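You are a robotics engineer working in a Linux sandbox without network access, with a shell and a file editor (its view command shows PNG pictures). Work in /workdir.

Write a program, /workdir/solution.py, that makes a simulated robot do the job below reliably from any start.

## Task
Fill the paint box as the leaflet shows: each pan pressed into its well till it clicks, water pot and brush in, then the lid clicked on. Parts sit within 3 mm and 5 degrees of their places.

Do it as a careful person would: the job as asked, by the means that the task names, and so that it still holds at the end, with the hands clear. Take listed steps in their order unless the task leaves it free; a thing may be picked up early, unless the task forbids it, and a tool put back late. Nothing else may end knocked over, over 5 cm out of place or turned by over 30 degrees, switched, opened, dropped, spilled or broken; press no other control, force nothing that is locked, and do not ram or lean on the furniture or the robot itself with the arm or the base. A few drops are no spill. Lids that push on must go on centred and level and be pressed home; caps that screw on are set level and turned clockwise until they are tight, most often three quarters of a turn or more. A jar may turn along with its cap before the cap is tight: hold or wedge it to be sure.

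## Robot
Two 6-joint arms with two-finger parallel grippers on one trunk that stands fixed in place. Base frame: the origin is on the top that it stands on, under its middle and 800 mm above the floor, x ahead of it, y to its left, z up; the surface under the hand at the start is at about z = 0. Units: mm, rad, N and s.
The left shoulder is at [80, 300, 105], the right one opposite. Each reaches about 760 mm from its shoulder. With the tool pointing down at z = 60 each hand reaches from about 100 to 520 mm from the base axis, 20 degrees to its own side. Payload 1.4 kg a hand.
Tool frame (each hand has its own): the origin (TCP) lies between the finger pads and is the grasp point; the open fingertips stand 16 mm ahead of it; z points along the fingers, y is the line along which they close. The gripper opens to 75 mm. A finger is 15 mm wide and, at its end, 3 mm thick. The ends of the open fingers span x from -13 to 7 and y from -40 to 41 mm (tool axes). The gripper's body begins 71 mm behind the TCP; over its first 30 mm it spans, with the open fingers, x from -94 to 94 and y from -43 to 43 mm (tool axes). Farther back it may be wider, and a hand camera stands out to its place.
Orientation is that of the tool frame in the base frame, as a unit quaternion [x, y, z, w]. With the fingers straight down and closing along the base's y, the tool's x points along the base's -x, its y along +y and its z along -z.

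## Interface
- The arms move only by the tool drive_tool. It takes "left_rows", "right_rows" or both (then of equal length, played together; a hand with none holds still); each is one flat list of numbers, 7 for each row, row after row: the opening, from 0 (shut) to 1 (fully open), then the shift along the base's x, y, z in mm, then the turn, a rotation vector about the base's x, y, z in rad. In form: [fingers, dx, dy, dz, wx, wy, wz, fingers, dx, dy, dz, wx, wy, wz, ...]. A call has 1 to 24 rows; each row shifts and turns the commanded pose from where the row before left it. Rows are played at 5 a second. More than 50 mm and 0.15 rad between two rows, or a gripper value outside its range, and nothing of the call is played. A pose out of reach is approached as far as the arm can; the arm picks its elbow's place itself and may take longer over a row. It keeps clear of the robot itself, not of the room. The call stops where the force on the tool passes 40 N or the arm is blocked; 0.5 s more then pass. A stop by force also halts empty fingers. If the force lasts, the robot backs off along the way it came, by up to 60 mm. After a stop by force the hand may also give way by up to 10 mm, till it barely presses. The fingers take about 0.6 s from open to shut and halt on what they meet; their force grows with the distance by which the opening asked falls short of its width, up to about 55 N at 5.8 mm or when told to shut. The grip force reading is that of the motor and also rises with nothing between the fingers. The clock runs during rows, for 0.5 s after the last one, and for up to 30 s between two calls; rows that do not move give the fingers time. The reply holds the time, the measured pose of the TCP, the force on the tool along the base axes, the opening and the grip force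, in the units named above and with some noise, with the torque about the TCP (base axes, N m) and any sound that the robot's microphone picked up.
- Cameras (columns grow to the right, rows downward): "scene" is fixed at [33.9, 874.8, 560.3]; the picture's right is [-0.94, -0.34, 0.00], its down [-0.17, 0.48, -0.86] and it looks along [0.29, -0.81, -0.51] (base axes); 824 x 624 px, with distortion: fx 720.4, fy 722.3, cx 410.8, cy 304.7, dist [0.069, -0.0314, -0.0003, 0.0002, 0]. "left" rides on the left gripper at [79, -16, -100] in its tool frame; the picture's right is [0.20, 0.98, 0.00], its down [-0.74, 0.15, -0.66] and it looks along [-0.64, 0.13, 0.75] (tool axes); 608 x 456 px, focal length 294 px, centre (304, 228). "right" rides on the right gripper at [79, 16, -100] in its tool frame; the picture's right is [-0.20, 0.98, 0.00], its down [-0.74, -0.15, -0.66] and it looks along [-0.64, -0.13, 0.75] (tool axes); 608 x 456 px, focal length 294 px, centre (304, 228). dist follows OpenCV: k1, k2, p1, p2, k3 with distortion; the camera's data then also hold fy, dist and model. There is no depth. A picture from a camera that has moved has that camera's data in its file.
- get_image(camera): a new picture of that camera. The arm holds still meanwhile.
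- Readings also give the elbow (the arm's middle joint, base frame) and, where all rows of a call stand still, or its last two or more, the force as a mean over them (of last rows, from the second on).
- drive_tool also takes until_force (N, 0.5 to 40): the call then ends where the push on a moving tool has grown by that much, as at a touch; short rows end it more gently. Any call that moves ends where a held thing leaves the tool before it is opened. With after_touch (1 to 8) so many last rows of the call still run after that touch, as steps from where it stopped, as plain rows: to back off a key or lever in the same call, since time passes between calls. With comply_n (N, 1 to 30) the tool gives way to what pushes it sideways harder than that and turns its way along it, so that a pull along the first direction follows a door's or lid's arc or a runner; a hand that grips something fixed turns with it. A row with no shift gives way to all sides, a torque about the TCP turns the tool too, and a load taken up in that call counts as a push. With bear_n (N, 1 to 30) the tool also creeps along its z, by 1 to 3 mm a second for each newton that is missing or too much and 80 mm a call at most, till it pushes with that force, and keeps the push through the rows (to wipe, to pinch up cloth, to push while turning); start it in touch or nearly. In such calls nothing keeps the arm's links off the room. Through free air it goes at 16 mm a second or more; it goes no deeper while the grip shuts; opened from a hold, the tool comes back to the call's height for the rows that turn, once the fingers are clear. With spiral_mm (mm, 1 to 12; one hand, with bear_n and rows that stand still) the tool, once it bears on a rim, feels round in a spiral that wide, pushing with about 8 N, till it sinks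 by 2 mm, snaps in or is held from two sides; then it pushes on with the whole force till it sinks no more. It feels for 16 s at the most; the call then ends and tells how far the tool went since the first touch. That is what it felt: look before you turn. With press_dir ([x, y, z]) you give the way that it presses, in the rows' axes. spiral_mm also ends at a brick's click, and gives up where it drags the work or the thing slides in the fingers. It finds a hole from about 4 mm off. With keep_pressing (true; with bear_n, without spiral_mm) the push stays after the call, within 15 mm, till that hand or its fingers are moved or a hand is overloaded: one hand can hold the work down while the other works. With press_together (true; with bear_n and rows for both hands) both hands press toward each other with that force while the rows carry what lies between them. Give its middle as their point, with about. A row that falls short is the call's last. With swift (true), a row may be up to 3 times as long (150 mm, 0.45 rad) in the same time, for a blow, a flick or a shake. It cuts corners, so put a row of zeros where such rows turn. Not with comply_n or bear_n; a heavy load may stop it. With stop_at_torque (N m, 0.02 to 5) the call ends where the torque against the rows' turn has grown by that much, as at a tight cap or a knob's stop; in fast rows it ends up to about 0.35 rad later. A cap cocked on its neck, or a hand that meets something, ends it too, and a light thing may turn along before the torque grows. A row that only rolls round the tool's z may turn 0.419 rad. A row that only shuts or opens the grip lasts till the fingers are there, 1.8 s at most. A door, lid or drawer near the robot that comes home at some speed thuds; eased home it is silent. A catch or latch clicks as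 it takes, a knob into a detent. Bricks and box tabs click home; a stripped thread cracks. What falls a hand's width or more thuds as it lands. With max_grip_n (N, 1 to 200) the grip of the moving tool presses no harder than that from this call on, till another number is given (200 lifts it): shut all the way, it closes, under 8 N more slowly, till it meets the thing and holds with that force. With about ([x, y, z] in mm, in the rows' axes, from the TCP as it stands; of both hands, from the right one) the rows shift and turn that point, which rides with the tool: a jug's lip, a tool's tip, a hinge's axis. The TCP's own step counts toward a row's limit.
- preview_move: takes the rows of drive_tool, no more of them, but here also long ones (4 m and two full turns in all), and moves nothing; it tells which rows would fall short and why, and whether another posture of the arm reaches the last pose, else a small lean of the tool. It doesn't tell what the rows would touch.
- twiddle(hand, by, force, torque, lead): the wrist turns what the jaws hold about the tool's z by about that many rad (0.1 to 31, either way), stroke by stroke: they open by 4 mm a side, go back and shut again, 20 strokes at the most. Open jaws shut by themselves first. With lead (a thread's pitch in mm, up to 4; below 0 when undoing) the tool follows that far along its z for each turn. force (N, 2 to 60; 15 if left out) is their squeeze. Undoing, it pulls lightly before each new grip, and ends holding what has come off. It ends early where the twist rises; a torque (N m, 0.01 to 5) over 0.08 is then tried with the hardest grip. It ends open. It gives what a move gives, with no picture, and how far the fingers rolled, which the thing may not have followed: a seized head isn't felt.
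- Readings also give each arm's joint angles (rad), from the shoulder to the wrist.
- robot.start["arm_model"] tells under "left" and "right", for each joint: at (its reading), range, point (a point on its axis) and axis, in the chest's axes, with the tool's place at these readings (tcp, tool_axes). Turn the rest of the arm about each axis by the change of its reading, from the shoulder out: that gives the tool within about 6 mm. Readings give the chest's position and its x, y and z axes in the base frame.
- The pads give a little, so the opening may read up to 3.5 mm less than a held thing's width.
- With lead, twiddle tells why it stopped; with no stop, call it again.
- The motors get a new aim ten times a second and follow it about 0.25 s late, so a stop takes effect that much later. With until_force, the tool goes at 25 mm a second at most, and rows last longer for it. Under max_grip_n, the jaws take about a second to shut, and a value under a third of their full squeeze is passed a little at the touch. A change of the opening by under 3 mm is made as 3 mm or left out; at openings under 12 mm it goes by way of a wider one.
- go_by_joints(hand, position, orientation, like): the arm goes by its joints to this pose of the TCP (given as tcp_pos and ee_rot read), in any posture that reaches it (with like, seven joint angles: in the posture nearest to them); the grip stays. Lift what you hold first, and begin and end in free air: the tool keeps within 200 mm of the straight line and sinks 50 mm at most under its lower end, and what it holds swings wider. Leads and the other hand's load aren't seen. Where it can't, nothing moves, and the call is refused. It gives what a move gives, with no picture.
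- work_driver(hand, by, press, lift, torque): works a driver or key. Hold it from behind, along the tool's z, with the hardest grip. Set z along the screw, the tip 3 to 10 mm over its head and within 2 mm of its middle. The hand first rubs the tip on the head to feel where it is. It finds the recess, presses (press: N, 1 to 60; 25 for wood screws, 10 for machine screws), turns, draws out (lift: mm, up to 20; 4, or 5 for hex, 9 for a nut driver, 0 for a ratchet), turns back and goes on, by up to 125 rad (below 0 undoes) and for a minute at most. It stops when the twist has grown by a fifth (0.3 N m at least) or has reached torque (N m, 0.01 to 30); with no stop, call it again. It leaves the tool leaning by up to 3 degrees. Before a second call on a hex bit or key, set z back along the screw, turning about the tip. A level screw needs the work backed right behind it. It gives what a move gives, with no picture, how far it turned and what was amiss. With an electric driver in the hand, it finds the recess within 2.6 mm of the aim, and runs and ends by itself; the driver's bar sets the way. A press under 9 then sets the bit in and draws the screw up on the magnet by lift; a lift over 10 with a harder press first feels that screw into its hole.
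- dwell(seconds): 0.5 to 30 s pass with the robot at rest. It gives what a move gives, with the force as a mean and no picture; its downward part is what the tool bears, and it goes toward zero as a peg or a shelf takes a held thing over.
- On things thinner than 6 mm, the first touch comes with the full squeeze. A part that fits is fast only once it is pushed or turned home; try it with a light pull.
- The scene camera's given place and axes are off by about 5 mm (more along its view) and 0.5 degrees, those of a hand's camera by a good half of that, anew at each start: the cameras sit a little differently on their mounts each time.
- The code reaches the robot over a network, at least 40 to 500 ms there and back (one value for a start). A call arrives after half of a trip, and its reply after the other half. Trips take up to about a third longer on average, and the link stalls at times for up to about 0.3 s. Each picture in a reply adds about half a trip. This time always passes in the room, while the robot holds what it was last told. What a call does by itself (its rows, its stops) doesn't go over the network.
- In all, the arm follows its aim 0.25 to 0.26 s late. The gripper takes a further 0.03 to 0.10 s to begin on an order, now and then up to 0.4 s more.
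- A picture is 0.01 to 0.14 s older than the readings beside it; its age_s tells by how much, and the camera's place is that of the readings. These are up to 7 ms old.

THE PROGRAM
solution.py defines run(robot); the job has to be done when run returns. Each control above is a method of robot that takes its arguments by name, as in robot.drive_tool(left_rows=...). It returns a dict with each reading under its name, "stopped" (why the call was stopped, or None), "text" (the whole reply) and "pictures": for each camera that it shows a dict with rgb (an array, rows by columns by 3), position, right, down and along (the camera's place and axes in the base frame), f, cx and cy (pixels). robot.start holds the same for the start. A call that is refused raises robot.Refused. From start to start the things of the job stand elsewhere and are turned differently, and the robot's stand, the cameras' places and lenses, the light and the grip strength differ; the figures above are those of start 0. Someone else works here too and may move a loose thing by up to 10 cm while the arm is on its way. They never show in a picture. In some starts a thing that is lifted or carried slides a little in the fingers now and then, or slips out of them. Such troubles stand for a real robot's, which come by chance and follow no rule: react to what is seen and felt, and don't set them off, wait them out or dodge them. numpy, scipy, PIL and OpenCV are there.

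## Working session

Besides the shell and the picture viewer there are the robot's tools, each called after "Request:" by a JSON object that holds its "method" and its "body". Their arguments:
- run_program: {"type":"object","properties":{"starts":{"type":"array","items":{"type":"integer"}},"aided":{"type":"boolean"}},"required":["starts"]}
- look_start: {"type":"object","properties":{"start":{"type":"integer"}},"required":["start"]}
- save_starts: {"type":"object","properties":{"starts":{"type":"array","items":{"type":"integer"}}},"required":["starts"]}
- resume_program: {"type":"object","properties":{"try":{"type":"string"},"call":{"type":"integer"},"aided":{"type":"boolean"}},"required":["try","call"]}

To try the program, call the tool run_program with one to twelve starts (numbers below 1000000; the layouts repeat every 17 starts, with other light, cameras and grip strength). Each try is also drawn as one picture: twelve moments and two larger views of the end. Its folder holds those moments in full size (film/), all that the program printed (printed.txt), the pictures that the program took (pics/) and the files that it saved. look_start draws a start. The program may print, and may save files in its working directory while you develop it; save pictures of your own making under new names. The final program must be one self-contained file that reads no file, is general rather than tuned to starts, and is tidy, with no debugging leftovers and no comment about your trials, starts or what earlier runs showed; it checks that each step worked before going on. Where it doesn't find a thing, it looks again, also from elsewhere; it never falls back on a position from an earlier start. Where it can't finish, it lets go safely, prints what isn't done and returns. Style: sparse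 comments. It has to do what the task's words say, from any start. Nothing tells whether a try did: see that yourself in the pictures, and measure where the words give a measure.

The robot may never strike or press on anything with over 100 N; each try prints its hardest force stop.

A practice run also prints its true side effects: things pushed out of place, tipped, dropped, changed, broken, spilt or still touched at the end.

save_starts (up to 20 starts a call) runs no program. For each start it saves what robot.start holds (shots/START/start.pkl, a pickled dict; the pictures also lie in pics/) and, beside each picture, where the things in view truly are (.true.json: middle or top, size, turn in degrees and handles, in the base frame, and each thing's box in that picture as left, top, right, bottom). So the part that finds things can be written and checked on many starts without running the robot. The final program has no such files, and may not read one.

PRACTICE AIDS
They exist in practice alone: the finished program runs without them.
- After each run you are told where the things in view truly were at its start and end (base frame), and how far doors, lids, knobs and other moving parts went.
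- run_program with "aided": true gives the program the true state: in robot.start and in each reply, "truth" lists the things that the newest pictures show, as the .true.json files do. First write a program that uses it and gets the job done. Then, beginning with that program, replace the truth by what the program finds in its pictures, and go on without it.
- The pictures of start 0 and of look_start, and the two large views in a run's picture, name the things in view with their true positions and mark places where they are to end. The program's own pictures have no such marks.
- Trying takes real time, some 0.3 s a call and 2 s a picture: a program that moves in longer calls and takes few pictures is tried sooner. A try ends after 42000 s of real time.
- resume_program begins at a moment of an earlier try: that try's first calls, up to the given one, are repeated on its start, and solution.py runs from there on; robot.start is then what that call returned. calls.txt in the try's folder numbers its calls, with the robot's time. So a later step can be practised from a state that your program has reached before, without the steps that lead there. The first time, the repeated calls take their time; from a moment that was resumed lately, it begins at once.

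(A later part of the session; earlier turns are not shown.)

```bash
cd /workdir && cat src/a_base.py src/b_arm.py src/c_view.py
```

```text
"""Fills the paint box: eight pans, the water pot, the brush and the lid. Units: mm, rad, N."""
import collections
import contextlib
import itertools
import re

import cv2
import numpy as np
from scipy.ndimage import distance_transform_edt
from scipy.spatial.transform import Rotation

EX, EY, EZ = np.eye(3)


class Trouble(Exception):
    """A step did not work."""


class Lost(Trouble):
    """A search has turned up nothing."""


def pose(p=(0, 0, 0), R=None):
    T = np.eye(4)
    T[:3, 3] = p
    if R is not None:
        T[:3, :3] = R
    return T


def spin(w):
    return Rotation.from_rotvec(w).as_matrix()


def turn(axis, degrees):
    return pose(R=spin(np.asarray(axis, float) * np.radians(degrees)))


def rotvec(R):
    return Rotation.from_matrix(R).as_rotvec()


def turns(axis, degrees):
    return np.array([turn(axis, a) for a in degrees])


def products(A, B):
    return (np.asarray(A)[:, None] @ np.asarray(B)[None]).reshape(-1, 4, 4)


def inv(T):
    return pose(-T[:3, :3].T @ T[:3, 3], T[:3, :3].T)


def apply(T, P):
    return np.asarray(P, float) @ T[:3, :3].T + T[:3, 3]


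def apply_all(poses, P):
    return np.asarray(P, float) @ poses[..., :3, :3].swapaxes(-1, -2) + poses[..., None, :3, 3]


def offset(A, B):
    """Shift and turn, in world axes, that take pose A to pose B."""
    return np.r_[B[:3, 3] - A[:3, 3], rotvec(B[:3, :3] @ A[:3, :3].T)]


def nudged(T, d):
    return pose(T[:3, 3] + d[:3], spin(d[3:]) @ T[:3, :3])


def raised(T, dz):
    return pose((0, 0, dz)) @ T


def drawn_back(T, d):
    return T @ pose((0, 0, -d))


def apart(A, B):
    """How far two poses differ, in mm and degrees."""
    d = offset(A, B)
    return np.array([norm(d[:3]), np.degrees(norm(d[3:]))])


def norm(v):
    return np.linalg.norm(v, axis=-1)


def unit(v):
    return v / np.maximum(norm(v), 1e-9)[..., None]


def heading(T):
    return np.degrees(np.arctan2(T[1, 0], T[0, 0]))


def lean(T):
    return np.degrees(np.arccos(np.clip(T[..., 2, 2], -1, 1)))


def flat(p, degrees):
    return pose(p) @ turn(EZ, degrees)


def ramp(x, low, high):
    return np.clip((x - low) / (high - low), 0, 1)


def corners(low, high):
    return np.array(list(itertools.product(*zip(low, high))), float)


def ring(radius, z, n=24):
    a = np.arange(n) * 2 * np.pi / n
    return np.c_[radius * np.cos(a), radius * np.sin(a), np.full(n, float(z))]


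def box_distance(X, half):
    d = abs(X) - half
    return norm(np.maximum(d, 0)) + np.minimum(d.max(-1), 0)


DOWN = pose(R=np.diag([-1.0, 1, -1]))  # a tool that points down, its camera on the -x side


def picture_pose(picture):
    axes = np.array([picture["right"], picture["down"], picture["along"]], float).T
    return pose(picture["position"], spin(rotvec(axes)))


FINGER = np.array([(8, 0, 14), (8, 2, 14), (-7, 0, 16), (-7, 2, 16), (8, 6, -7), (8, 0, -60), (8, 22, -60),
                   (-90, 0, -60), (-90, 10, -60)], float)  # corners, in the tool's frame with the jaws shut


def hand_points(gap, shut=None):
    """Points all over the fingers and the underside of the hand, and on the fingers' rear edges when they have shut."""
    P = []
    for z in (15, 9, 2, -6, -16, -28, -43, -60):
        rear, front = -7 - 1.1 * (15 - z), np.interp(z, (-60, -7, 15), (22, 6, 3))
        for s in np.linspace(0, 1, 3 + (15 - z) // 18):
            thick = front + s * (np.interp(z, (-60, 15), (10, 3)) - front)
            P += [(8 + s * (rear - 8), side * (gap / 2 + thick), z) for side in (1, -1)]
        P += [(rear, side * shut / 2, z) for side in (1, -1) if shut]
    P += itertools.product(np.linspace(-94, 94, 9), (-43, -15, 15, 43), [-71])
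    return np.array(P + list(itertools.product([100], (-38, 0, 38), (-85, -115))), float)


class Arm:
    """One arm. Its poses are the best estimate of where the tool truly is, not the readings."""

    FRICTION = np.array([5.0, 16.5, 11.0, 9.5, 10.5, 9.5]) * 1e-3  # how far a joint trails its command
    FINE = np.array([2.0, 2.5, 2.5, 2.5, 2.5, 4.0]) * 1e-3  # smaller moves are not tried
    STIFFNESS = np.array([80.0, 80.0, 80.0, 10.0, 10.0, 10.0])  # N m / rad
    LEVER = np.array([1, 1, 1, 200.0, 200.0, 200.0])

    def __init__(self, robot, side):
        self.robot, self.side = robot, side
        self.sign = 1 if side == "left" else -1
        model = robot.start["arm_model"][side]
        chest = pose(robot.start["chest position"], np.array(robot.start["chest axes"], float).T)
        self.used = [i for i, (low, high) in enumerate(model["range"]) if high > low]
        self.zero = np.array(model["at"])[self.used]
        self.low, self.high = np.array(model["range"])[self.used].T
        self.points = apply(chest, model["point"])[self.used]
        self.axes = unit(np.array(model["axis"])[self.used]) @ chest[:3, :3].T
        self.cross = np.array([np.cross(np.eye(3), a) for a in self.axes])
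        self.home = chest @ pose(model["tcp"], spin(rotvec(np.array(model["tool_axes"]).T)))
        self.bias = np.zeros(6)
        self.grip = 1.0
        self.white = np.ones(3)
        self.load = self.width = self.origin = None  # the thing in the fingers, and where it lay
        self.hold = self.grasped = None  # its pose in the tool's frame: as last seen, and as it was taken
        self.touched = None  # the thing that any click heard belongs to
        self.slack = 0.0  # degrees by which the load's pitch in the fingers may be off
        self.take(robot.start)
        self.command = self.q.copy()
        self.read_mount = inv(self.fk(self.q)) @ picture_pose(robot.start["pictures"][side])
        self.mount = self.read_mount.copy()

    def chain(self, q):
        """The tool's pose, and the joints' axes and places, for one set of joint angles or many."""
        a = np.asarray(q, float) - self.zero
        R, t = np.broadcast_to(np.eye(3), a.shape[:-1] + (3, 3)), np.zeros(a.shape[:-1] + (3,))
        axes, points = [], []
        for i, K in enumerate(self.cross):
            axes.append(R @ self.axes[i])
            points.append(R @ self.points[i] + t)
            angle = a[..., i, None, None]
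            R = R @ (np.eye(3) + np.sin(angle) * K + (1 - np.cos(angle)) * (K @ K))
            t = points[-1] - R @ self.points[i]
        T = np.zeros(a.shape[:-1] + (4, 4))
        T[..., :3, :3], T[..., :3, 3], T[..., 3, 3] = R @ self.home[:3, :3], R @ self.home[:3, 3] + t, 1
        return T, np.stack(axes, -2), np.stack(points, -2)

    def fk(self, q):
        return self.chain(q)[0]

    def jacobian(self, q):
        T, axes, points = self.chain(q)
        return T, np.swapaxes(np.concatenate([np.cross(axes, T[..., None, :3, 3] - points), axes], -1), -1, -2)

    def ik(self, T, q=None):
        """Joint angles for one pose or many, without regard to limits, and how far they miss."""
        shape, T = np.shape(T)[:-2], np.reshape(T, (-1, 4, 4))
        if q is None:
            d = T[:, :2, 3] - 45 * T[:, :2, 0] - 165 * T[:, :2, 2] - self.points[0, :2]
            bearing = np.arctan2(d[:, 1], d[:, 0])
            roll = np.arctan2(T[:, 0, 1], T[:, 1, 1]) + bearing
            q = np.zeros((len(T), 6)) + [0, 0.5, 1.5, 1.1, 1.57, 0]
            q[:, 0] = bearing * self.axes[0, 2]
            q[:, 5] = -((roll + np.pi) % (2 * np.pi) - np.pi) * np.sign(self.axes[5, 2])
        q, miss, todo = np.zeros((len(T), 6)) + q, np.zeros(len(T)), np.arange(len(T))
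        for _ in range(20):
            now, J = self.jacobian(q[todo])
            e = np.c_[T[todo, :3, 3] - now[:, :3, 3], rotvec(T[todo, :3, :3] @ now[:, :3, :3].swapaxes(1, 2))] * self.LEVER
            miss[todo] = norm(e)
            J = J * self.LEVER[:, None]
            step = np.linalg.solve(J.swapaxes(1, 2) @ J + 60 * np.eye(6), J.swapaxes(1, 2) @ e[..., None])[..., 0]
            q[todo] += step * np.minimum(1, 0.4 / np.maximum(abs(step).max(1, keepdims=True), 1e-9))
            todo = todo[miss[todo] > 0.1]
            if not len(todo):
                break
        return q.reshape(shape + (6,)), miss.reshape(shape)

    def solve(self, T, q=None):
        """Readings at which the tool truly has pose T, and their room (rad) to the joints' ends and the robot."""
        q, miss = self.ik(T, None if q is None else q + self.bias)
        q = q - self.bias
        room = np.minimum(q - self.low, self.high - q)
        room[..., 2] = np.minimum(room[..., 2], 0.5 * (q[..., 2] - 0.3))
        return q, np.where(miss < 0.5, np.minimum(room.min(-1), self.elbow_room(q) / 250), -1.0)

    def elbow_room(self, q):
        """How far the hand stays from the upper arm, the post in the middle of the stand and the other shoulder."""
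        X = apply_all(self.fk(q), [(70, -20 * self.sign, -130), (0, 45, -60), (0, -45, -60), (-110, 40, -70), (-110, -40, -70)])
        others = norm(X[..., :2] - self.points[1, :2] * (1, -1)) - 50
        return np.min([self.from_upper_arm(q, X) - 70, norm(X[..., :2]) - 64, others], (0, -1))

    def from_upper_arm(self, q, X):
        points = self.chain(q)[2]
        shoulder, upper = points[..., 1:2, :], points[..., 2:3, :] - points[..., 1:2, :]
        s = np.clip(((X - shoulder) * upper).sum(-1) / (upper ** 2).sum(-1), 0, 1)
        return norm(X - shoulder - s[..., None] * upper)

    def take(self, reply):
        s = self.side
        read = pose(reply[s + "_tcp_pos"], Rotation.from_quat(reply[s + "_ee_rot"]).as_matrix())
        self.q = self.ik(read, np.array(reply[s + "_joint angles"])[self.used])[0]
        self.gap, self.force = reply[s + "_finger_gap"], norm(reply[s + "_force"])
        self.listen(reply)

    def listen(self, reply):
        for sound in re.findall("snap|click|pop", "".join(re.findall("heard:.*", reply["text"]))) if self.touched else ():
            self.touched.clicked = sound != "pop"

    @property
    def tool(self):
        return self.fk(self.q + self.bias)

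    def sync(self):
        """Makes the commanded pose known again; the hand has to be free."""
        self.command = np.clip(self.q, self.low + 0.03, self.high - 0.03)
        T, like = self.fk(self.command), np.zeros(7)
        like[self.used] = self.command
        with contextlib.suppress(self.robot.Refused):
            self.take(self.robot.go_by_joints(hand=self.side, position=T[:3, 3].tolist(), like=like.tolist(),
                                              orientation=Rotation.from_matrix(T[:3, :3]).as_quat().tolist()))

    def send(self, commands, **options):
        """Plays joint commands, one a row."""
        commands = np.clip(commands, self.low + 0.004, self.high - 0.004)
        poses = self.fk(np.vstack([self.command, commands]))
        rows = []
        for A, B in zip(poses, poses[1:]):
            d = offset(A, B)
            n = int(max(norm(d[:3]) / 48, norm(d[3:]) / 0.145)) + 1
            rows += [[self.grip, *(d / n)]] * n
        for i in range(0, len(rows), 24):
            reply = self.robot.drive_tool(**{self.side + "_rows": np.ravel(rows[i:i + 24]).tolist()}, **options)
            self.take(reply)
            if reply["stopped"] or "out of reach" in reply["text"]:
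                self.command = self.q.copy()
                raise Trouble(f"the {self.side} hand was stopped: {reply['stopped'] or 'out of reach'}")
        self.command = commands[-1]

    def follow(self, path, still=2, efforts=0.0):
        """Runs along readings, each command leading by what the joint's friction will hold back."""
        lead, last, commands = self.command - self.q, self.q, []
        for q in path:
            way = np.sign(q - last)
            most = np.where(abs(q - self.q) < 0.015, 1.8, 1.0) * self.FRICTION
            moving = abs(q - last) > self.FINE
            lead = np.where(moving, way * np.clip(way * lead, self.FRICTION, most), np.clip(lead, -self.FRICTION, self.FRICTION))
            last = np.where(moving, q, last)
            commands.append(last + lead)
        commands = list(np.array(commands) + efforts)
        self.send(commands + commands[-1:] * still)

    def move(self, goal, step=30.0, still=2):
        """Goes straight to a pose."""
        d = offset(self.tool, goal)
        n = int(max(norm(d[:3]) / step, norm(d[3:]) / min(0.12, step / 150))) + 1
        path, room = self.solve(np.array([nudged(self.tool, d * (i + 1) / n) for i in range(n)]), self.q)
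        if room.min() < -0.03:
            raise Trouble(f"the {self.side} hand cannot reach")
        self.follow(path, still)

    def rise(self, height):
        """Lifts the tool, leaning it outward where the reach ends."""
        q = self.at_height(self.q, self.tool[2, 3] + height)
        self.follow(np.linspace(self.q, q, int(height / 9) + 2)[1:])

    def place(self, goal, step=8.0, within=1.2, tries=3):
        """Moves, then trims the readings until they are within so many mm."""
        for _ in range(tries):
            self.move(goal, step)
            d = offset(self.tool, goal)
            if norm(d[:3]) < within and norm(d[3:]) < 0.012 * within:
                break

    def outward(self, point):
        """A frame at the point with its x pointing away from the shoulder."""
        dx, dy = point[:2] - self.points[0, :2]
        return flat(point, np.degrees(np.arctan2(dy, dx)))

    def at_height(self, q, height):
        """Readings for the same pose no lower than a height, leant outward as far as the reach needs."""
        T = self.fk(q + self.bias)
        if T[2, 3] > height - 1:
            return q
        T = raised(T, height - T[2, 3])
        F = self.outward(T[:3, 3])
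        options, room = self.solve(np.array([F @ turn(EY, -a) @ inv(F) @ T for a in range(0, 45, 3)]), q)
        return options[np.argmax(np.minimum(room, 0.04))]

    def route(self, goal, height):
        """Readings that lead up to a height, over and down to the readings given."""
        def between(a, b):
            n = int(max(norm(offset(self.fk(a), self.fk(b))[:3]) / 32, abs(b - a).max() / 0.13)) + 1
            return list(np.linspace(a, b, n + 1)[1:])

        up, over = self.at_height(self.q, height), self.at_height(goal, height)
        way = [self.at_height(q, height - 5) for q in between(up, over)]
        return np.array(between(self.q, up) + [up] + way + [over] + between(over, goal))

    def glide(self, poses, forces, points):
        """Runs along poses, pushing with a force at a point in each."""
        path, room = self.solve(np.array(poses), self.q)
        if room.min() < -0.03:
            raise Trouble(f"the {self.side} hand cannot reach")
        self.follow(path, 2, np.array([self.effort(*each) for each in zip(path, forces, points)]))

    def effort(self, q, force, point):
        """The change of command that makes a blocked tool push with this force at this point."""
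        T, J = self.jacobian(q + self.bias)
        return (J[:3] + np.cross(J[3:].T, point - T[:3, 3]).T).T @ force / 1000 / self.STIFFNESS

    def press(self, point, forces):
        """Pushes down ever harder until the thing it touches clicks, then eases off."""
        rest, push, last = self.command, self.effort(self.q, -EZ, point), 0
        for force in forces:
            if self.touched.clicked or self.force > 31:
                break
            try:
                self.send([rest + push * f for f in ((last + force) / 2, force, force, force)])
            except Trouble:
                return
            last = force
        self.send([rest + push * f for f in np.linspace(last, 0, 5)[1:]])

    def fingers(self, gap, force=None):
        self.grip = float(np.clip(gap / 75, 0, 1))
        self.send([self.command] * (6 if force else 3), **({"max_grip_n": force} if force else {}))

    def look(self):
        reply = self.robot.get_image(camera=self.side)
        self.listen(reply)
        picture = reply["pictures"][self.side]
        self.q = self.ik(picture_pose(picture) @ inv(self.read_mount), self.q)[0]
        return self.view(picture, self.q, self.gap)

    def view(self, picture, q, gap):
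        """The picture taken at these readings, with the hand itself marked as hiding the rest."""
        tool = self.fk(q + self.bias)
        view = View(picture, tool @ self.mount, self.white)
        view.arm, view.q, view.gap = self, q, gap
        for side in (1, -1):
            view.hide(apply(tool, (FINGER + [0, gap / 2, 0]) * [1, side, 1]), 3)
        view.hide(apply(tool, corners((-94, -60, -64), (2, 60, -75))), 3)
        view.hide(np.vstack([ring(42, z) + self.points[0] * (1, 1, 0) for z in (0, 140)]))
        return view


# hue and its spread, least saturation, range of brightness
PAINTS = {"yellow": (58, 11, 0.33, 0.1, 2), "orange": (21, 10.5, 0.38, 0.22, 2), "red": (0, 11, 0.42, 0.08, 2),
          "pink": (-28, 20, 0.12, 0.2, 2), "purple": (268, 21, 0.28, 0.06, 2), "blue": (229, 16, 0.38, 0.06, 2),
          "green": (118, 36, 0.28, 0.06, 2), "brown": (16, 11.5, 0.27, 0.05, 0.62), "teal": (178, 24, 0.33, -1, 2),
          "gold": (44, 10, 0.55, 0.2, 2), "knob": (23, 10.5, 0.36, 0.2, 2), "black": (0, 360, -1, -1, 0.2),
          "wood": (36, 14, 0.16, 0.12, 2)}


class View:
    """A picture with its camera's pose."""

    def __init__(self, picture, T, white=1.0):
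        self.place(T)
        self.picture, self.maps = picture, {}
        self.rgb = cv2.GaussianBlur(np.asarray(picture["rgb"], np.float32), (0, 0), 0.7)
        self.hsv = cv2.cvtColor((self.rgb / white / 255).astype(np.float32), cv2.COLOR_RGB2HSV)
        self.hidden = np.zeros(self.rgb.shape[:2], np.uint8)
        self.f = np.array([picture["f"], picture.get("fy", picture["f"])])
        self.centre = np.array([picture["cx"], picture["cy"]])
        self.k = np.asarray(picture["dist"])[:2] if picture.get("dist") is not None else np.zeros(2)

    def place(self, T):
        self.T, self.eye = T, T[:3, 3]

    def paint(self, name):
        """How far each pixel has this colour, from 0 to 1."""
        if name not in self.maps:
            h, s, v = cv2.split(self.hsv)
            if name == "white":
                share = ramp(-s, -0.3, -0.17) * ramp(v / cv2.blur(v, (61, 61)).clip(0.1, 0.6), 0.3, 1.3)
            else:
                hue, spread, saturation, dark, bright = PAINTS[name]
                share = (ramp(-abs((h - hue + 180) % 360 - 180), -1.25 * spread, -0.75 * spread)
                         * ramp(s - saturation, -0.06, 0.06) * ramp(v - dark, -0.04, 0.04) * ramp(bright - v, -0.06, 0.06))
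            self.maps[name] = share.astype(np.float32)
        return self.maps[name]

    def hide(self, X, grow=2):
        """Marks what lies behind the hull of these points."""
        X = X[(X - self.eye) @ self.T[:3, 2] > 5]
        if len(X) > 2:
            hull = cv2.convexHull(np.round(np.clip(self.project(X), -3000, 3000) * 8).astype(np.int32))
            cv2.fillConvexPoly(self.hidden, hull, 1, shift=3)
            cv2.polylines(self.hidden, [hull], True, 1, 2 * grow + 1, shift=3)

    def shows(self, uv, border=3):
        h, w = self.hidden.shape
        u, v = np.round(uv[..., 0]).astype(int), np.round(uv[..., 1]).astype(int)
        inside = (u >= border) & (v >= border) & (u < w - border) & (v < h - border)
        return inside & (self.hidden[np.clip(v, 0, h - 1), np.clip(u, 0, w - 1)] == 0)

    def project(self, P):
        X = (np.asarray(P, float) - self.T[:3, 3]) @ self.T[:3, :3]
        xy = X[..., :2] / np.maximum(X[..., 2:], 1.0)
        r2 = np.minimum((xy ** 2).sum(-1, keepdims=True), 1.5)
        return xy * (1 + self.k[0] * r2 + self.k[1] * r2 * r2) * self.f + self.centre

    def ray(self, uv):
        xy = seen = (np.asarray(uv, float) - self.centre) / self.f
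        for _ in range(5):
            r2 = (xy ** 2).sum(-1, keepdims=True)
            xy = seen / (1 + self.k[0] * r2 + self.k[1] * r2 * r2)
        return unit(np.concatenate([xy, np.ones_like(xy[..., :1])], -1) @ self.T[:3, :3].T)

    def hit(self, uv, z):
        d = self.ray(uv)
        return self.T[:3, 3] + d * ((z - self.T[2, 3]) / np.minimum(d[..., 2:], -1e-3))

    def sample(self, image, P):
        """The picture's values at a grid of points in space."""
        uv = self.project(P).astype(np.float32)
        return cv2.remap(image, uv[..., 0], uv[..., 1], cv2.INTER_LINEAR)

    def across(self, X, tangent, outward):
        """Picture places of edge points, and the directions across the edge."""
        uv = self.project(X)
        t = unit(self.project(X + 0.3 * tangent) - uv)
        n = np.c_[-t[:, 1], t[:, 0]]
        return uv, n * np.where(((self.project(X + 0.3 * outward) - uv) * n).sum(1) < 0, -1, 1)[:, None]


def depth_in(polygon, uv):
    """How far points lie inside a convex polygon."""
    hull = cv2.convexHull(polygon.astype(np.float32))[:, 0]
    t = unit(np.roll(hull, -1, 0) - hull)
    return (t[:, 0] * (uv[:, None, 1] - hull[:, 1]) - t[:, 1] * (uv[:, None, 0] - hull[:, 0])).min(1)


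def profiles(image, uv, n, steps, smear=1.2):
    """The picture along lines across an edge, averaged along the edge."""
    t = np.c_[-n[:, 1], n[:, 0]]
    along = np.arange(-smear, smear + 0.01, 1.2)
    at = uv[:, None] + n[:, None] * steps[:, None] + (t * along[:, None, None])[:, :, None]
    at = at.reshape(-1, len(steps), 2).astype(np.float32)
    values = cv2.remap(image, at[..., 0], at[..., 1], cv2.INTER_LINEAR, borderMode=cv2.BORDER_REPLICATE)
    return values.reshape(len(along), len(uv), *values.shape[1:]).mean(0)


def crest(g, k, climb=2):
    """The place of each row's peak next to index k, to a fraction of a step."""
    i = np.arange(len(k))
    k = np.clip(k, 1, g.shape[1] - 2)
    for _ in range(climb):
        k = np.clip(k + (g[i, k + 1] > g[i, k]) * 1 - (g[i, k - 1] > g[i, k]) * 1, 1, g.shape[1] - 2)
    a, b, c = g[i, k - 1], g[i, k], g[i, k + 1]
    return k + np.clip(0.5 * (a - c) / np.minimum(a - 2 * b + c, -1e-6), -0.6, 0.6)


class Prior:
    """What is known of a pose beforehand: spreads (mm, degrees) along the given axes."""

    def __init__(self, T, shift, degrees, axes=np.eye(3)):
        self.T = T
        self.W = np.kron(np.eye(2), axes.T) / np.r_[np.zeros(3) + shift, np.radians(np.zeros(3) + degrees)][:, None]

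    def cost(self, T):
        return float(((self.W @ offset(self.T, T)) ** 2).sum())


def adjust(T, view, P, found, n, weight, prior, scale):
    """Moves a pose so that its edge points P fall on the edges found. Gives pose, misses and information."""
    for _ in range(4):
        X = apply(T, P)
        uv = view.project(X)
        r = ((uv - found) * n).sum(1)
        g = np.stack([((view.project(X + 0.01 * e) - uv) * n).sum(1) * 100 for e in np.eye(3)], 1)
        J = np.c_[g, np.cross(X - T[:3, 3], g)]
        w = weight / (1 + (r / scale) ** 2) ** 2
        H = J.T @ (J * w[:, None]) + prior.W.T @ prior.W
        T = nudged(T, -np.linalg.solve(H, J.T @ (w * r) + prior.W.T @ prior.W @ offset(prior.T, T)))
    return T, ((view.project(apply(T, P)) - found) * n).sum(1), H
```

```bash
cd /workdir && cat src/e_things.py; cat devhooks.py; cat orangehook.py; cat st.py; cat grab.py
```

```text
class Part:
    """A convex piece of a thing: the hull of some points, grown by a radius."""

    def __init__(self, paint, points, radius=0.0):
        self.paint, self.points, self.radius = paint, np.asarray(points, float), radius
        self.low, self.high = self.points.min(0) - radius, self.points.max(0) + radius
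        self.middle = self.points.mean(0)
        self.hull = self.points + np.sign(self.points - self.middle) * 0.8 * radius

    def outline(self, view, T, spacing=3.0):
        """Points, tangents and normals round the silhouette, in the thing's frame."""
        uv = view.project(apply(T, self.points))
        hull = cv2.convexHull(uv.astype(np.float32), returnPoints=False)[:, 0]
        a, b = self.points[hull], self.points[np.roll(hull, -1)]
        m = unit(np.cross(b - a, a - apply(inv(T), view.eye)))
        m *= np.sign(((a - self.middle) * m).sum(1))[:, None]
        length = norm(uv[np.roll(hull, -1)] - uv[hull])
        ends = np.cumsum(length)
        count = int(np.clip(ends[-1] / spacing, 16, 200))
        s = (np.arange(count) + 0.5) * ends[-1] / count
        k = np.minimum(np.searchsorted(ends, s), len(ends) - 1)
        f = 1 - (ends[k] - s) / np.maximum(length[k], 1e-6)
        return a[k] + (b - a)[k] * f[:, None] + self.radius * m[k], unit(b - a)[k], m[k]


def lathe(*rings):
    return np.vstack([ring(radius, z, 20) for radius, z in rings])


def leanings(degrees, count):
    return [turn((np.cos(a), np.sin(a), 0), degrees) for a in np.arange(count) * 2 * np.pi / count]


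def grasps(frames, pitches, tip):
    """Tool poses that close along each frame's y, pitched about it, with the fingers reaching down to tip."""
    heights = (tip + 7.5 * abs(np.sin(np.radians(pitches)))) * np.interp(np.abs(pitches), (60, 132), (1, -0.5))
    return products(frames, [pose(z * EZ) @ turn(EY, a) @ DOWN @ pose((2, 0, -15)) for a, z in zip(pitches, heights)])


Sighting = collections.namedtuple("Sighting", "T mark edges eye")  # the mark runs from 0 to 1


class Thing:
    """Something to be put into the box: how it looks and how it is handled. In its place its z points up."""

    parts, creases, stack = (), None, 2  # the first part is searched for; they are stacked along that axis
    glossy, sheen = False, 0.0  # whether its sides mirror their surroundings; how much of its colour gleams hide
    tone, sway, slight = (0, 2), 12, 11  # its brightness; how far a guess may be off; a tilt that counts as none
    height = 5.0  # of the first part over the board, as a first guess
    aim, distance = np.zeros(3), 55.0  # what to point at for a close look, and from how far
    spins = turns(EZ, (0, 180))  # turns that leave it the same
    rests = [np.eye(4)]  # ways to lie it down
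    lift, squeeze, clicks = 30.0, 55, True
    gives = (0, -8, 8, -18, 18)  # degrees by which it may have turned between the fingers
    leeway = ((0, 0),)  # shifts outward and turns by which a grasp at the end of the reach may be off
    faint = -np.inf  # in the fingers, what lies lower than this is hard to make out
    # The way in: the leading corner's shift outward, its height over its place, the share of the tilt,
    # the force outward and the force down, and the rows that it takes to get there.
    depth = WELL_DEPTH
    steps = ((-4, 7.5, 1, 0, 0, 0), (-4, 1.5, 1, 0, 1.5, 5), (-3, 1.5, 1, 3, 0, 2), (0.5, 1.5, 1, 3, 0, 8),
             (0.5, 1, 1, 3, 2.5, 2), (0.5, 0, 0, 3, 3, 12), (0, 0, 0, 0, 4, 3), (0, 0, 0, 0, 0, 2))
    stir = 25.0  # degrees by which the outward force swings, so that friction on one wall cannot hold the corner
    play = (3, 5)  # how freely it is fitted when its place in the box is checked
    allowed = (2.8, 2.8, 3.8, 5.5)  # how far off its place it may then seem: along its axes, and turned

    def __init__(self, name, seat, seats=None):
        self.name, self.seat = name, seat
        self.seats = seat @ (self.spins if seats is None else seats)
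        self.hull = np.vstack([part.hull for part in self.parts])
        self.leads, self.seated, self.clicked, self.dropped = [], False, False, False
        self.failures = np.zeros((2, 1)) + self.dislikes()

    def dislikes(self):
        """Costs of the grasps that give a poor view of the thing in the fingers."""
        return np.zeros(len(self.grasps))

    def like(self, T, other):
        """Of the poses that look the same as T, the one nearest to another."""
        options = T @ self.spins
        return options[(options[:, :3, :3] * other[:3, :3]).sum((1, 2)).argmax()]

    def shell(self):
        return self.hull

    def bottom(self, T):
        return apply(T, self.shell())[:, 2].min()

    def room(self, X):
        return box_distance(X, self.half)

    def width(self, g):
        return np.ptp(self.hull @ self.grasps[g, :3, 1])

    def ordered(self, view, T):
        eye = apply(inv(T), view.eye)
        return sorted(self.parts, key=lambda part: np.maximum(part.low - eye, eye - part.high)[self.stack])

    def edges(self, view, T):
        """The edges in view, as (the paint inside them, points, tangents, normals)."""
        found, covers = [], []
        for part in self.ordered(view, T):
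            P, t, m = part.outline(view, T)
            uv = view.project(apply(T, P))
            keep = np.all([depth_in(cover, uv) < -0.7 for cover in covers] + [np.ones(len(P), bool)], 0)
            found.append((None if self.glossy or part.paint == "white" else part.paint, P[keep], t[keep], m[keep]))
            covers.append(uv)
        if self.faces(view, T):
            P, t, m = self.creases.outline(view, T)
            keep = depth_in(covers[0], view.project(apply(T, P))) > 2.2
            found.append((self.creases.paint, P[keep], t[keep], m[keep]))
        return [edges for edges in found if len(edges[1])]

    def faces(self, view, T):
        return self.creases is not None and apply(inv(T), view.eye)[2] > self.creases.high[2] + 25

    def cover(self, view, T):
        """How the picture's colours agree with a pose: sum, count, and the pixels of the first part."""
        parts = self.ordered(view, T)[::-1]
        hulls = [view.project(apply(T, part.hull)) for part in parts]
        low = np.maximum(np.vstack(hulls).min(0), 0).astype(int)
        high = np.minimum(np.vstack(hulls).max(0) + 2, view.hidden.shape[::-1]).astype(int)
        if (high <= low).any():
            return 0.0, 0, np.zeros((0, 2), int)
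        patch = np.s_[low[1]:high[1], low[0]:high[0]]
        labels = np.zeros(view.hidden[patch].shape, np.uint8)
        for part, uv in zip(parts, hulls):
            cv2.fillConvexPoly(labels, cv2.convexHull(np.round(np.clip(uv - low, -3000, 3000) * 8).astype(np.int32)),
                               1 + self.parts.index(part), shift=3)
        labels[view.hidden[patch] > 0] = 0
        total = sum((2 * view.paint(part.paint)[patch][labels == i + 1] - 1).sum() for i, part in enumerate(self.parts))
        return float(total), int((labels > 0).sum()), np.argwhere(labels == 1)[:, ::-1] + low

    def painted(self, view, T):
        """How much of the first part has its colour; where that is turned away, how much of the rest has its own."""
        total, count, own = self.cover(view, T)
        if len(own) <= 0.1 * count:
            return (total + count) / max(2 * count, 1)
        return view.paint(self.parts[0].paint)[own[:, 1], own[:, 0]].mean()

    def find_edges(self, view, T, reach):
        """Edge points, where the picture has them, the way across, their weight and how clear they are."""
        steps = np.arange(-reach - 3, reach + 3.01, 0.5)
        near = np.exp(-0.5 * (steps[6:-6] / reach) ** 2)
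        rows = []
        for paint, P, t, m in self.edges(view, T):
            uv, n = view.across(apply(T, P), t @ T[:3, :3].T, m @ T[:3, :3].T)
            C, i = profiles(view.rgb, uv, n, steps), np.arange(len(P))
            strength = norm(C[:, 4:-8] - C[:, 8:-4])
            strength = strength / (strength + 25)
            if paint == "black":
                light = np.log(C.max(-1) + 20)
                strength = np.maximum(np.tanh(1.5 * (light[:, 8:-4] - light[:, 4:-8])), 0.25 * strength)
            elif paint:
                total = np.cumsum(profiles(view.paint(paint), uv, n, steps), 1)
                strength = np.maximum((2 * total[:, 6:-6] - total[:, :-12] - total[:, 12:]) / 6, 0.45 * strength)
            k = (strength * near).argmax(1)
            contrast = unit(C[i, k + 3] - C[i, k + 10])
            slope = ((C[:, :-2] - C[:, 2:]) * contrast[:, None]).sum(-1)
            found = uv + n * (steps[1] + 0.5 * crest(slope, k + 5))[:, None]
            weight = np.full(len(P), 1.0 if paint else 0.5) * view.shows(uv)
            rows.append((P, found, n, weight, ramp(strength[i, k], 0.1, 0.3)))
        return [np.concatenate(column) for column in zip(*rows)]

    def fit(self, view, T, prior, sunk=-np.inf, shaded=False):
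        """Refines a pose. What lies lower than sunk in the thing's frame is not looked for; in shade, colour counts less."""
        for reach in (6, 4, 3, 2):
            P, found, n, weight, clear = self.find_edges(view, T, reach)
            P, found, n, weight, clear = (column[P[:, 2] > sunk] for column in (P, found, n, weight, clear))
            T, r, _ = adjust(T, view, P, found, n, 1.5 * weight * clear, prior, max(0.35 * reach, 1.0))
        edges = (weight * clear * np.exp(-0.5 * (r / 0.8) ** 2)).sum()
        total, count, own = self.cover(view, T)
        if (count if shaded else len(own)) < 12:
            return Sighting(T, 0.0, 0.0, view.eye)
        colour = ramp(total / count + self.sheen, -0.4, 0.8)
        if len(own):
            value = np.percentile(view.hsv[own[:, 1], own[:, 0], 2], 70)
            colour *= ramp(value - self.tone[0], -0.08, 0.04) * ramp(self.tone[1] - value, -0.08, 0.04)
        colour = 0.8 + 0.2 * colour if shaded else colour
        share = edges / max(weight.sum(), 1) * min(1, 1.8 * (weight > 0).mean())
        return Sighting(T, float(colour * share), float(edges * colour ** 0.5), view.eye)

    def blobs(self, view):
        """Middles of the near patches of the first part's colour that have about its size."""
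        part, found = self.parts[0], []
        size = np.sort(np.ptp(part.hull, axis=0))
        for level in (0.5, 0.85):
            mask = ((view.paint(part.paint) > level) & (view.hidden == 0)).astype(np.uint8)
            _, _, stats, middles = cv2.connectedComponentsWithStats(cv2.morphologyEx(mask, cv2.MORPH_OPEN, np.ones((3, 3))))
            for (_, _, w, h, area), uv in zip(stats[1:], middles[1:]):
                p = view.hit(uv, BOARD_TOP + self.height)
                scale = view.f[0] / ((p - view.eye) @ view.T[:3, 2])
                if (area > 25 and 0.35 * size[0] * size[1] < area / scale ** 2 < 3.5 * size[1] * size[2]
                        and max(w, h) / scale < 2.6 * size[2] and norm(p - view.eye) < 350 and 60 < p[0] < 620
                        and all(norm(uv - other) > 4 * scale for other in found)):
                    found.append(uv)
        return found

    def seed(self, view, T, p):
        """Centres a guess on a patch of colour. Gives how promising it is, and the guess."""
        own = self.cover(view, T)[2]
        T = pose(p - view.hit(own.mean(0), p[2])) @ T if len(own) else T
        return self.promise(view, T), T

    def promise(self, view, T):
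        return self.cover(view, T)[0]

    def sight(self, view, uv, ground, tries, even):
        """The best pose for a patch of colour. On even ground a thing hardly lies askew."""
        p = view.hit(uv, ground + self.height)
        seeds = [self.seed(view, pose(p) @ R @ pose(-self.parts[0].middle), p) for R in self.attitudes]
        seeds = [T for _, T in sorted(seeds, key=lambda seed: -seed[0])]
        free = [self.fit(view, T, Prior(T, (20, 20, 6), self.sway)) for T in seeds[:tries]]
        level = [T for T in seeds if lean(T) < 1][:1] + [flat(s.T[:3, 3], heading(s.T)) for s in free if lean(s.T) < self.slight]
        level = [self.fit(view, T, Prior(T, (20, 20, 6), (0.3, 0.3, 12))) for T in level[:3]]
        return max(level + [s for s in free if lean(s.T) >= self.slight], default=Sighting(None, 0.0, 0.0, view.eye),
                   key=lambda s: s.edges * (1.1 if lean(s.T) < self.slight else 1 - 0.25 * even * (abs(s.T[2, :3]).max() < 0.97)))

    def entries(self):
        """The corners that may go in first: for each its place, the way out through it, and the tilt."""
        ways = np.array([(1, 1, 0), (1, -1, 0), (-1, 1, 0), (-1, -1, 0)], float)
        return [(self.half * (u - EZ), u, np.radians(np.cross(EZ, u * self.tilts))) for u in ways]

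    def entering(self, k, shift, height, share):
        """The move, in the box's frame, from its place to a step on the k-th way in."""
        corner, way, tilt = self.entries()[k]
        return self.seat @ pose(corner + shift * way + height * EZ, spin(share * tilt)) @ pose(-corner) @ inv(self.seat)


SIDES = [np.eye(4), turn(EY, 90), turn(EY, -90), turn(EX, 90), turn(EX, -90)]


class Pan(Thing):
    half = np.array([11, 16.5, 8])
    creases = Part(None, corners((-10.35, -15.9, 7.15), (10.35, 15.9, 7.15))[::2])
    attitudes = np.vstack([products([np.eye(4)] + leanings(26, 6), turns(EZ, range(0, 180, 20))),
                           products(turns(EZ, range(0, 360, 20)), [turn(EY, 90), turn(EX, 90)]),
                           products(turns(EZ, range(0, 180, 30)), [turn(EY, 180)])])
    grasps = grasps(turns(EZ, range(0, 360, 90)), range(-180, 180, 12), 0.5)
    rests = SIDES + [turn(EY, 180)]
    leeway = ((0, 0), (1.5, 7), (1.5, -7), (3, 14), (3, -14))
    tilts = np.array([11.5, 7.6, 0])

    def __init__(self, colour):
        self.parts = (Part(colour, corners((-8.95, -14.5, -1.2), (8.95, 14.5, 6.3)), 1.7),
                      Part("white", corners((-10.4, -15.85, -7.4), (10.4, 15.85, -2.5)), 0.5))
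        self.tone = {"orange": (0.55, 2), "brown": (0, 0.55)}.get(colour, (0, 2))
        super().__init__(colour + " pan", flat((*WELLS[colour], 8 - self.depth), 90))

    def dislikes(self):
        return 0.4 * abs(self.grasps[:, 0, 1])


class Pot(Thing):
    half = np.array([18, 18, 13.5])
    parts = (Part("teal", lathe((16.2, -12.7), (17.2, -11.7), (17.2, 12.4)), 0.7),)
    creases, glossy, sheen = Part("black", ring(16.4, 13.2, 40)), True, 0.5
    attitudes = np.array([np.eye(4)] + leanings(28, 8) + leanings(90, 16))
    height, spins = 11.0, turns(EZ, range(0, 360, 2))
    grasps, rests = grasps(turns(EZ, range(0, 360, 30)), range(-180, 180, 12), 0), SIDES
    lift, squeeze, clicks, stir = 35.0, 20, False, 0.0
    steps = np.array(Thing.steps) - np.outer((0, 2, 2, 2, 2, 1, 0, 0), np.eye(6)[1])  # its foot is rounded
    allowed = (2.5, 2.5, 3.5, 3.2)

    def __init__(self):
        super().__init__("water pot", pose((*POT_WELL, 13.5 - self.depth)), self.spins[::15])

    def room(self, X):
        return box_distance(np.stack([norm(X[..., :2]), X[..., 2]], -1), self.half[1:])

    def width(self, g):
        return 36.0

    def seed(self, view, T, p):
        """Its mouth is dark within a bright rim."""
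        _, T = super().seed(view, T, p)
        total, count, _ = self.cover(view, T)
        if not self.faces(view, T):
            return total / max(count, 1), T
        shifts = plan_grid(14, 14, 1).reshape(-1, 1, 3)
        inside, rim = (view.sample(view.hsv, apply(T, ring(radius, 13.3)) + shifts)[..., 2] + 0.05 for radius in (14.6, 17))
        score = np.minimum(np.log(rim / inside), 0.6).mean(1)
        return 3 * score.max(), pose(shifts[score.argmax(), 0]) @ T

    def entries(self):
        return [(self.half * (u - EZ), u, np.radians(16 * np.cross(EZ, u))) for u in ring(1, 0, 8)]


def along_y(*rings):
    return apply(turn(EX, -90), lathe(*rings))


class Brush(Thing):
    half, stack = np.array([6, 75, 6]), 1
    parts = (Part("gold", along_y((5.8, -45), (5.8, -25))), Part("black", along_y((5.8, -25), (5.8, 60), (3.6, 75))),
             Part("brown", along_y((0.5, -75), (3.7, -66), (5.7, -55), (5.5, -45))))
    attitudes = turns(EZ, range(0, 360, 4))
    height, distance, sway, slight, spins = 12.0, 75.0, 3, 12, turns(EY, range(0, 360, 2))
    frames = pose((0, 7, 0)) @ products(turns(EY, range(-30, 31, 10)), turns(EZ, (90, -90)))
    grasps = np.vstack([grasps(frames, range(-18, 19, 6), -4.5), grasps(frames, [0], 2)])  # the last ones for the groove
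    squeeze, clicks, stir, sheen = 25, False, 0.0, 0.45
    steps = ((-4, 6, 1, 0, 0, 0), (-4, -0.5, 1, 0, 0.6, 5), (-3, -0.5, 1, 3, 0, 2), (4, -0.5, 1, 3, 0, 10), (3, -0.5, 1, 0, 0, 2))
    gives, play, allowed = (0, -3, 3), ((3, 3, 0.1), (0.1, 0.1, 3)), (2.4, 2.2, 1, 3)

    def __init__(self):
        super().__init__("brush", pose((*GROOVE, 6 - self.depth)), turns(EY, range(-30, 31, 10)))

    def dislikes(self):
        return 1.5 * (self.grasps[:, 1, 0] > 0) + 4 * (np.arange(len(self.grasps)) >= len(self.grasps) - len(self.frames))

    def entries(self):
        return [(np.array([0, 75, -3.6]), EY, np.radians(-11 * EX))]

    def width(self, g):
        return 12.0

    def find_edges(self, view, T, reach):
        """The glossy handle's long sides tell little beside the ferrule and the ends."""
        P, found, n, weight, clear = super().find_edges(view, T, reach)
        return P, found, n, weight * np.where((P[:, 1] > -24.5) & (P[:, 1] < 74), 0.15, 1), clear

    def sight(self, view, uv, ground, tries, even):
        found = [Thing.sight(self, view, uv, ground + dz, 1, even) for dz in (0, -7, 7)[:3 if tries > 2 else 1]]
        return max(found, key=lambda s: s.edges)


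class Lid(Thing):
    """It is clear: only its knob has a colour, and its walls show as faint straight lines."""

    half = np.array([62.5, 105, 17.5])
    parts = (Part("knob", lathe((10.2, 19), (10.2, 36)), 1.5),)
    attitudes = turns(EZ, range(0, 180, 3))
    height, aim, distance, sway, slight = 45.0, 20 * EZ, 70.0, (4, 4, 6), 2.5
    grasps = grasps(turns(EZ, range(0, 360, 15)), range(-24, 25, 8), 21.5)
    lift, faint = 45.0, 17.55
    tilts, steps = np.array([3.5, 2.1, 0]), np.array(Thing.steps) * [-1, 1, 1, -0.8, 1, 1]
    gives, play, allowed = (0,), (3, 2), (2.5, 2.5, 3.5, 1.5)

    def __init__(self):
        super().__init__("lid", pose((0, 0, 17.5 - self.depth)))

    def shell(self):
        P = np.array(list(itertools.product(np.linspace(-1, 1, 7), np.linspace(-1, 1, 11), (-1, 1))))
        return P[abs(P[:, :2]).max(1) == 1] * self.half

    def room(self, X):
        return np.minimum(box_distance(X, self.half), box_distance(X - 27.5 * EZ, (12, 12, 10)))

    def width(self, g):
        return 24.0

    def wall_edges(self, view, T, reach):
        P, m = [], []
        for half, z in (((60.5, 103), -17.5), (self.half[:2], 17.5)):
            for axis, s in itertools.product((0, 1), (1, -1)):
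                for t in np.linspace(-1, 1, 5 + 3 * (1 - axis)) * (half[1 - axis] - 16):
                    m.append(s * np.eye(3)[axis])
                    P.append(m[-1] * half[axis] + t * np.eye(3)[1 - axis] + z * EZ)
        P, m = np.array(P), np.array(m)
        X, along = apply(T, P), np.cross(m, EZ) @ T[:3, :3].T
        uv, n = view.across(X, along, m @ T[:3, :3].T)
        steps = np.arange(-reach - 2, reach + 2.01, 0.5)
        p = np.log(profiles(view.rgb, uv, n, steps, 10.8).sum(2) + 30)
        slope = p[:, :-4] - p[:, 4:]
        inside = (P[:, 2] < 0) & (((view.project(X + 35 * T[:3, 2]) - uv) * n).sum(1) > 5)
        slope = np.where(inside[:, None], slope, abs(slope))
        strength = slope / (abs(slope) + 0.03)
        k = (strength[:, 2:-2] * np.exp(-0.5 * (steps[4:-4] / reach) ** 2)).argmax(1) + 2
        found = uv + n * (steps[2] + 0.5 * crest(slope, k))[:, None]
        shown = np.all([view.shows(view.project(X + t * along) + a * n) for t in (-9, 0, 9) for a in (-3, 3)], 0)
        return P, found, n, shown * np.where(inside, 3.0, 1.0), ramp(strength[np.arange(len(P)), k], 0.15, 0.5)

    def find_edges(self, view, T, reach):
        knob = super().find_edges(view, T, reach)
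        knob[3] = 0.5 * knob[3]
        return [np.concatenate(pair) for pair in zip(knob, self.wall_edges(view, T, 1.3 * reach))]

    def promise(self, view, T):
        _, _, _, weight, clear = self.wall_edges(view, T, 4)
        return weight @ (clear - 0.4)



import time as _time,traceback as _tb
np.set_printoptions(precision=1,suppress=True,linewidth=200)
_out=open('trace.txt','w');_R=[None];_t0=_time.process_time();_true={}
def _p(*a):
    print(f'[{_R[0]._n} {_R[0].time:.0f}s]',*a,file=_out,flush=True)
def _T(T):return 'None' if T is None else f'{T[:3,3]} h{heading(T):.0f} l{lean(T):.0f}'
def _d(A,B):return offset(A,B)*[1,1,1,57.3,57.3,57.3]
def _tr(thing):
    k={'water pot':'little','brush':'short','lid':'paint box lid'}.get(thing.name,thing.name.split()[0]);t=[t for n,t in _R[0].truth.items() if n.startswith(k)]
    return f"true {t[0]['centre']} h{t[0]['yaw']} l{t[0]['tilt']}" if t else ''
def _hook(cls,name,after=None,before=None):
    f=getattr(cls,name)
    def g(self,*a,**k):
        b=before(self,*a,**k) if before else None
        try:r=f(self,*a,**k)
        except Trouble as e:
            _p('  !!',name,e);raise
        if after:after(self,r,b,*a,**k)
        return r
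    setattr(cls,name,g)
_hook(Bench,'explore',lambda s,r,b:[_p('box',_T(s.box),'board',_T(s.board),[(a.bias*1000,a.mount[:3,3]-a.read_mount[:3,3],a.white*100) for a in s.arms])]+[_p(' ',t.name,_T(s.where(t)),[round(x.mark,2) for x in t.leads],_tr(t)) for t in s.things])
_hook(Bench,'find',lambda s,r,b,t:_p('FOUND',t.name,_T(r),round(t.leads[0].mark,2),_tr(t)))
_hook(Bench,'notice',lambda s,r,b,v,w=None:w and _p('  notice',[(_T(x.T),round(x.mark,2),round(x.edges)) for x in w.leads if x.eye is v.eye]))
_hook(Bench,'survey',lambda s,r,b,a,j=0:_p('survey',a.side))
_hook(Bench,'sight_box',lambda s,r,b,*a,**k:_p('   box',None if r is None else _d(b,r),_fb[0]),lambda s,*a,**k:s.box)
_fb=[0];_fit_box=fit_box
def fit_box(*a,**k):
    r=_fit_box(*a,**k);_fb[0]=(r[1],round(float(r[2]),2));return r
_hook(Planner,'plan',lambda s,r,b,T:_p('plan',r[0].side,'g',r[1],'w',round(s.thing.width(r[1])),'pitch',round(180-lean(s.thing.grasps[r[1]])),'picklean',round(180-lean(T@s.thing.grasps[r[1]])),'seat' if r[2] is not None else 'put '+_T(r[3]),f'{_time.process_time()-b:.1f}s'),lambda *a:_time.process_time())
_hook(Job,'pick',lambda s,r,b,a,t,T,g:_p(' picked gap',a.gap,'hold-nominal',_d(inv(t.grasps[g]),a.hold)))
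_hook(Job,'view_load',lambda s,r,b,a:_p('  hold',_d(b,a.hold),round(a.load.fit(a.view(r.picture,r.q,r.gap),a.tool@a.hold,Prior(a.tool@a.hold,.1,.1),shaded=True).mark,2),_T(a.tool@a.hold),_tr(a.load)),lambda s,a:a.hold)
_hook(Arm,'press',lambda s,r,b,*a:_p('  press',s.touched.clicked,round(s.force),_tr(s.load) if s.load else ''))
_hook(Job,'let_go',lambda s,r,b,a,*x:_p(' let go',_tr(b)),lambda s,a,*x:[_p('  at',_d(s.bench.box@a.load.seat,a.load.like(a.tool@a.hold,s.bench.box@a.load.seat)),_tr(a.load)),a.load][1])
_hook(Job,'misfit',lambda s,r,b,t,v:_p('  misfit',r if r is None else r*[1,1,1,57.3,57.3,57.3],_tr(t)))
_hook(Job,'finish',lambda s,r,b,a,t:_p('FINISH',t.name,t.seated,'clicked',t.clicked,f'cpu {_time.process_time()-_t0:.0f}'))
_hook(Job,'enter',lambda s,r,b,a,seat,t:_p('  entered',r,t,_d(s.bench.box@a.load.seat,a.load.like(a.tool@a.hold,s.bench.box@a.load.seat)),_tr(a.load)))
_hook(Bench,'find_box',lambda s,r,b,a:_p('  refound box',_T(r)))
for _n in('review','insert','put_down','push_home','recover','set_aside'):_hook(Job,_n,None,lambda s,*a,_n=_n:_p(' >',_n))
CUT=200
class _Cut(BaseException):pass
class _Log:
    def __init__(s,r,dump=True):
        import pickle;s._pk=pickle
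        s._r=r;s.start=r.start;s.Refused=r.Refused;s._n=0;s.time=0;s.truth={t['name']:t for t in r.start.get('truth') or []}
        s._f=open('log.pkl','wb') if dump else None;s._dump('start',{},r.start)
    def _dump(s,*e):
        if s._f:s._pk.dump(e,s._f);s._f.flush()
    def __getattr__(s,name):
        fn=getattr(s._r,name)
        def call(**k):
            if name=='get_image':
                s._pics=s.__dict__.get('_pics',0)+1
                if s._pics>CUT:raise _Cut
            r=fn(**k);s._n+=1;s._dump(name,k,r);s.time=r.get('time',s.time)
            s.truth.update({t['name']:t for t in r.get('truth') or []})
            h=[l for l in r['text'].split('\n') if 'heard' in l]
            if h or r.get('stopped'):_p('   *',h,r.get('stopped'),[r.get(x+'_force') for x in('left','right')])
            return r
        return call
_run=run
def run(robot,dump=True):
    _R[0]=_Log(robot,dump)
    try:_run(_R[0])
    except _Cut:_p('CUT OFF');print('cut off')
    except Exception:_p(_tb.format_exc());raise
    _p('end cpu',round(_time.process_time()-_t0),'pics',_R[0].__dict__.get('_pics'))

_stow=Job.stow
def _st(j,t):
    if t.name=='yellow pan':return
    _stow(j,t);raise _Cut
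Job.stow=_st
import glob,sys,pickle,json,time
from tools_montage import montage
for _f in sorted(glob.glob('/workdir/src/*.py')): exec(compile(open(_f).read(),_f,'exec'))
np.set_printoptions(precision=1,suppress=True,linewidth=200)
class Fake:
    def __init__(s,st):s.start=st
def states(run):return pickle.load(open(glob.glob('/workdir/runs/'+run+'*')[0]+'/states.pkl','rb'))
def restore(st,s):
    j=Job(Fake(st));b=j.bench;a=b.arms[s['side']=='right']
    for x,bias in zip(b.arms,s['biases']):x.bias=bias.copy()
    a.q,a.gap,a.mount,a.white,a.hold=s['q'],s['gap'],s['mount'],s['white'],s['hold'];a.width=a.gap;a.grasped=a.hold
    b.named={t.name:t for t in b.things};a.load=b.named.get(s['load']);b.busy=a
    if s['box'] is not None:b.calibration=Calibration(b.arms,s['box']);b.calibration.P=s['P'].copy()
    for t in b.things:
        t.seated=t.name in s['seated'];T=s['where'].get(t.name)
        if T is not None and not t.seated:t.leads=[Sighting(T,.6,0,T[:3,3])]
    a.look=lambda:a.view(s['picture'],s['q'],s['gap'])
    return j,b,a,a.look()
def true(s,name):
    k={'water pot':'little','brush':'short','lid':'paint box lid'}.get(name,name.split()[0]);return [t for n,t in s['truth'].items() if n.startswith(k)][0]
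def bgr(v):return np.ascontiguousarray(np.asarray(v.picture['rgb'])[...,::-1])
def dots(im,uv,c,s=1,o=0,r=1.):
    for x in (uv-o+.5)*s-.5:
        if abs(x).max()<5000:cv2.circle(im,tuple(int(k*16) for k in x),int(16*r),c,-1,cv2.LINE_AA,4)
def zoom(v,p,r,s,th=None,T=None,mask=True):
    u=np.round(v.project(p)).astype(int).clip(-200,800)-r;cut=lambda im:cv2.copyMakeBorder(im,500,500,500,500,cv2.BORDER_CONSTANT)[u[1]+500:u[1]+500+2*r,u[0]+500:u[0]+500+2*r]
    im=cv2.resize(cut(bgr(v)),None,fx=s,fy=s,interpolation=cv2.INTER_CUBIC)
    if mask:cv2.drawContours(im,cv2.findContours(cv2.resize(cut(v.hidden),None,fx=s,fy=s,interpolation=cv2.INTER_NEAREST),cv2.RETR_LIST,cv2.CHAIN_APPROX_NONE)[0],-1,(255,0,255),1)
    if T is not None:
        P,f,n,w,c=th.find_edges(v,T,2);x=v.project(apply(T,P));ok=(c>.5)&(abs(((x-f)*n).sum(1))<1)
        dots(im,x[(w>0)&ok],(0,255,0),s,u);dots(im,x[(w>0)&~ok],(0,0,255),s,u);dots(im,x[w==0],(160,160,160),s,u,.7)
    return im
def fT(T):return 'None' if T is None else f'{T[:3,3]} h{heading(T):.0f} l{lean(T):.1f}'
def dT(A,B):return offset(A,B)*[1,1,1,57.3,57.3,57.3]
"""grab.py RUN [lastcall]: replays a run with its own solution.py; saves the state at every picture to RUN/states.pkl"""
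import sys,glob,pickle,os,copy,numpy as np
run=glob.glob('/workdir/runs/'+sys.argv[1]+'*')[0];last=int(sys.argv[2]) if len(sys.argv)>2 else 10**9
class Stop(BaseException):pass
class Replay:
    class Refused(Exception):pass
    def __init__(s):s.f=open(run+'/log.pkl','rb');s.start=pickle.load(s.f)[2];s.n=0
    def __getattr__(s,name):
        def call(**k):
            try:n,kk,r=pickle.load(s.f)
            except EOFError:raise Stop
            s.n+=1
            if n!=name:print('diverged at',s.n);raise Stop
            if s.n>last:raise Stop
            return r
        return call
os.chdir('/workdir/tmp');ns={};exec(compile(open(run+'/solution.py').read(),'sol','exec'),ns)
R=Replay();S={};B=[]
init=ns['Bench'].__init__
def i2(s,r):init(s,r);B.append(s)
ns['Bench'].__init__=i2
look=ns['Arm'].look
def l2(a):
    v=look(a);b=B[0];f=sys._getframe(1);who=[]
    while f:who.append(f.f_code.co_name);f=f.f_back
    S[R.n]=dict(side=a.side,picture=v.picture,q=v.q,gap=v.gap,bias=a.bias.copy(),mount=a.mount,white=a.white,load=a.load and a.load.name,hold=a.hold,
      box=b.box if b.calibration else None,P=b.calibration.P.copy() if b.calibration else None,biases=[x.bias.copy() for x in b.arms],seated=[t.name for t in b.things if t.seated],
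      where={t.name:b.where(t) for t in b.things} if b.calibration else {},truth=dict(ns['_R'][0].truth),who=[w for w in who if w in('view_load','find','pick','finish','survey','calibrate','insert','put_down')])
    return v
ns['Arm'].look=l2
try:ns['run'](R,False)
except Stop:pass
st=dict(R.start);pickle.dump((st,S),open(run+'/states.pkl','wb'));print(len(S),'states')
```

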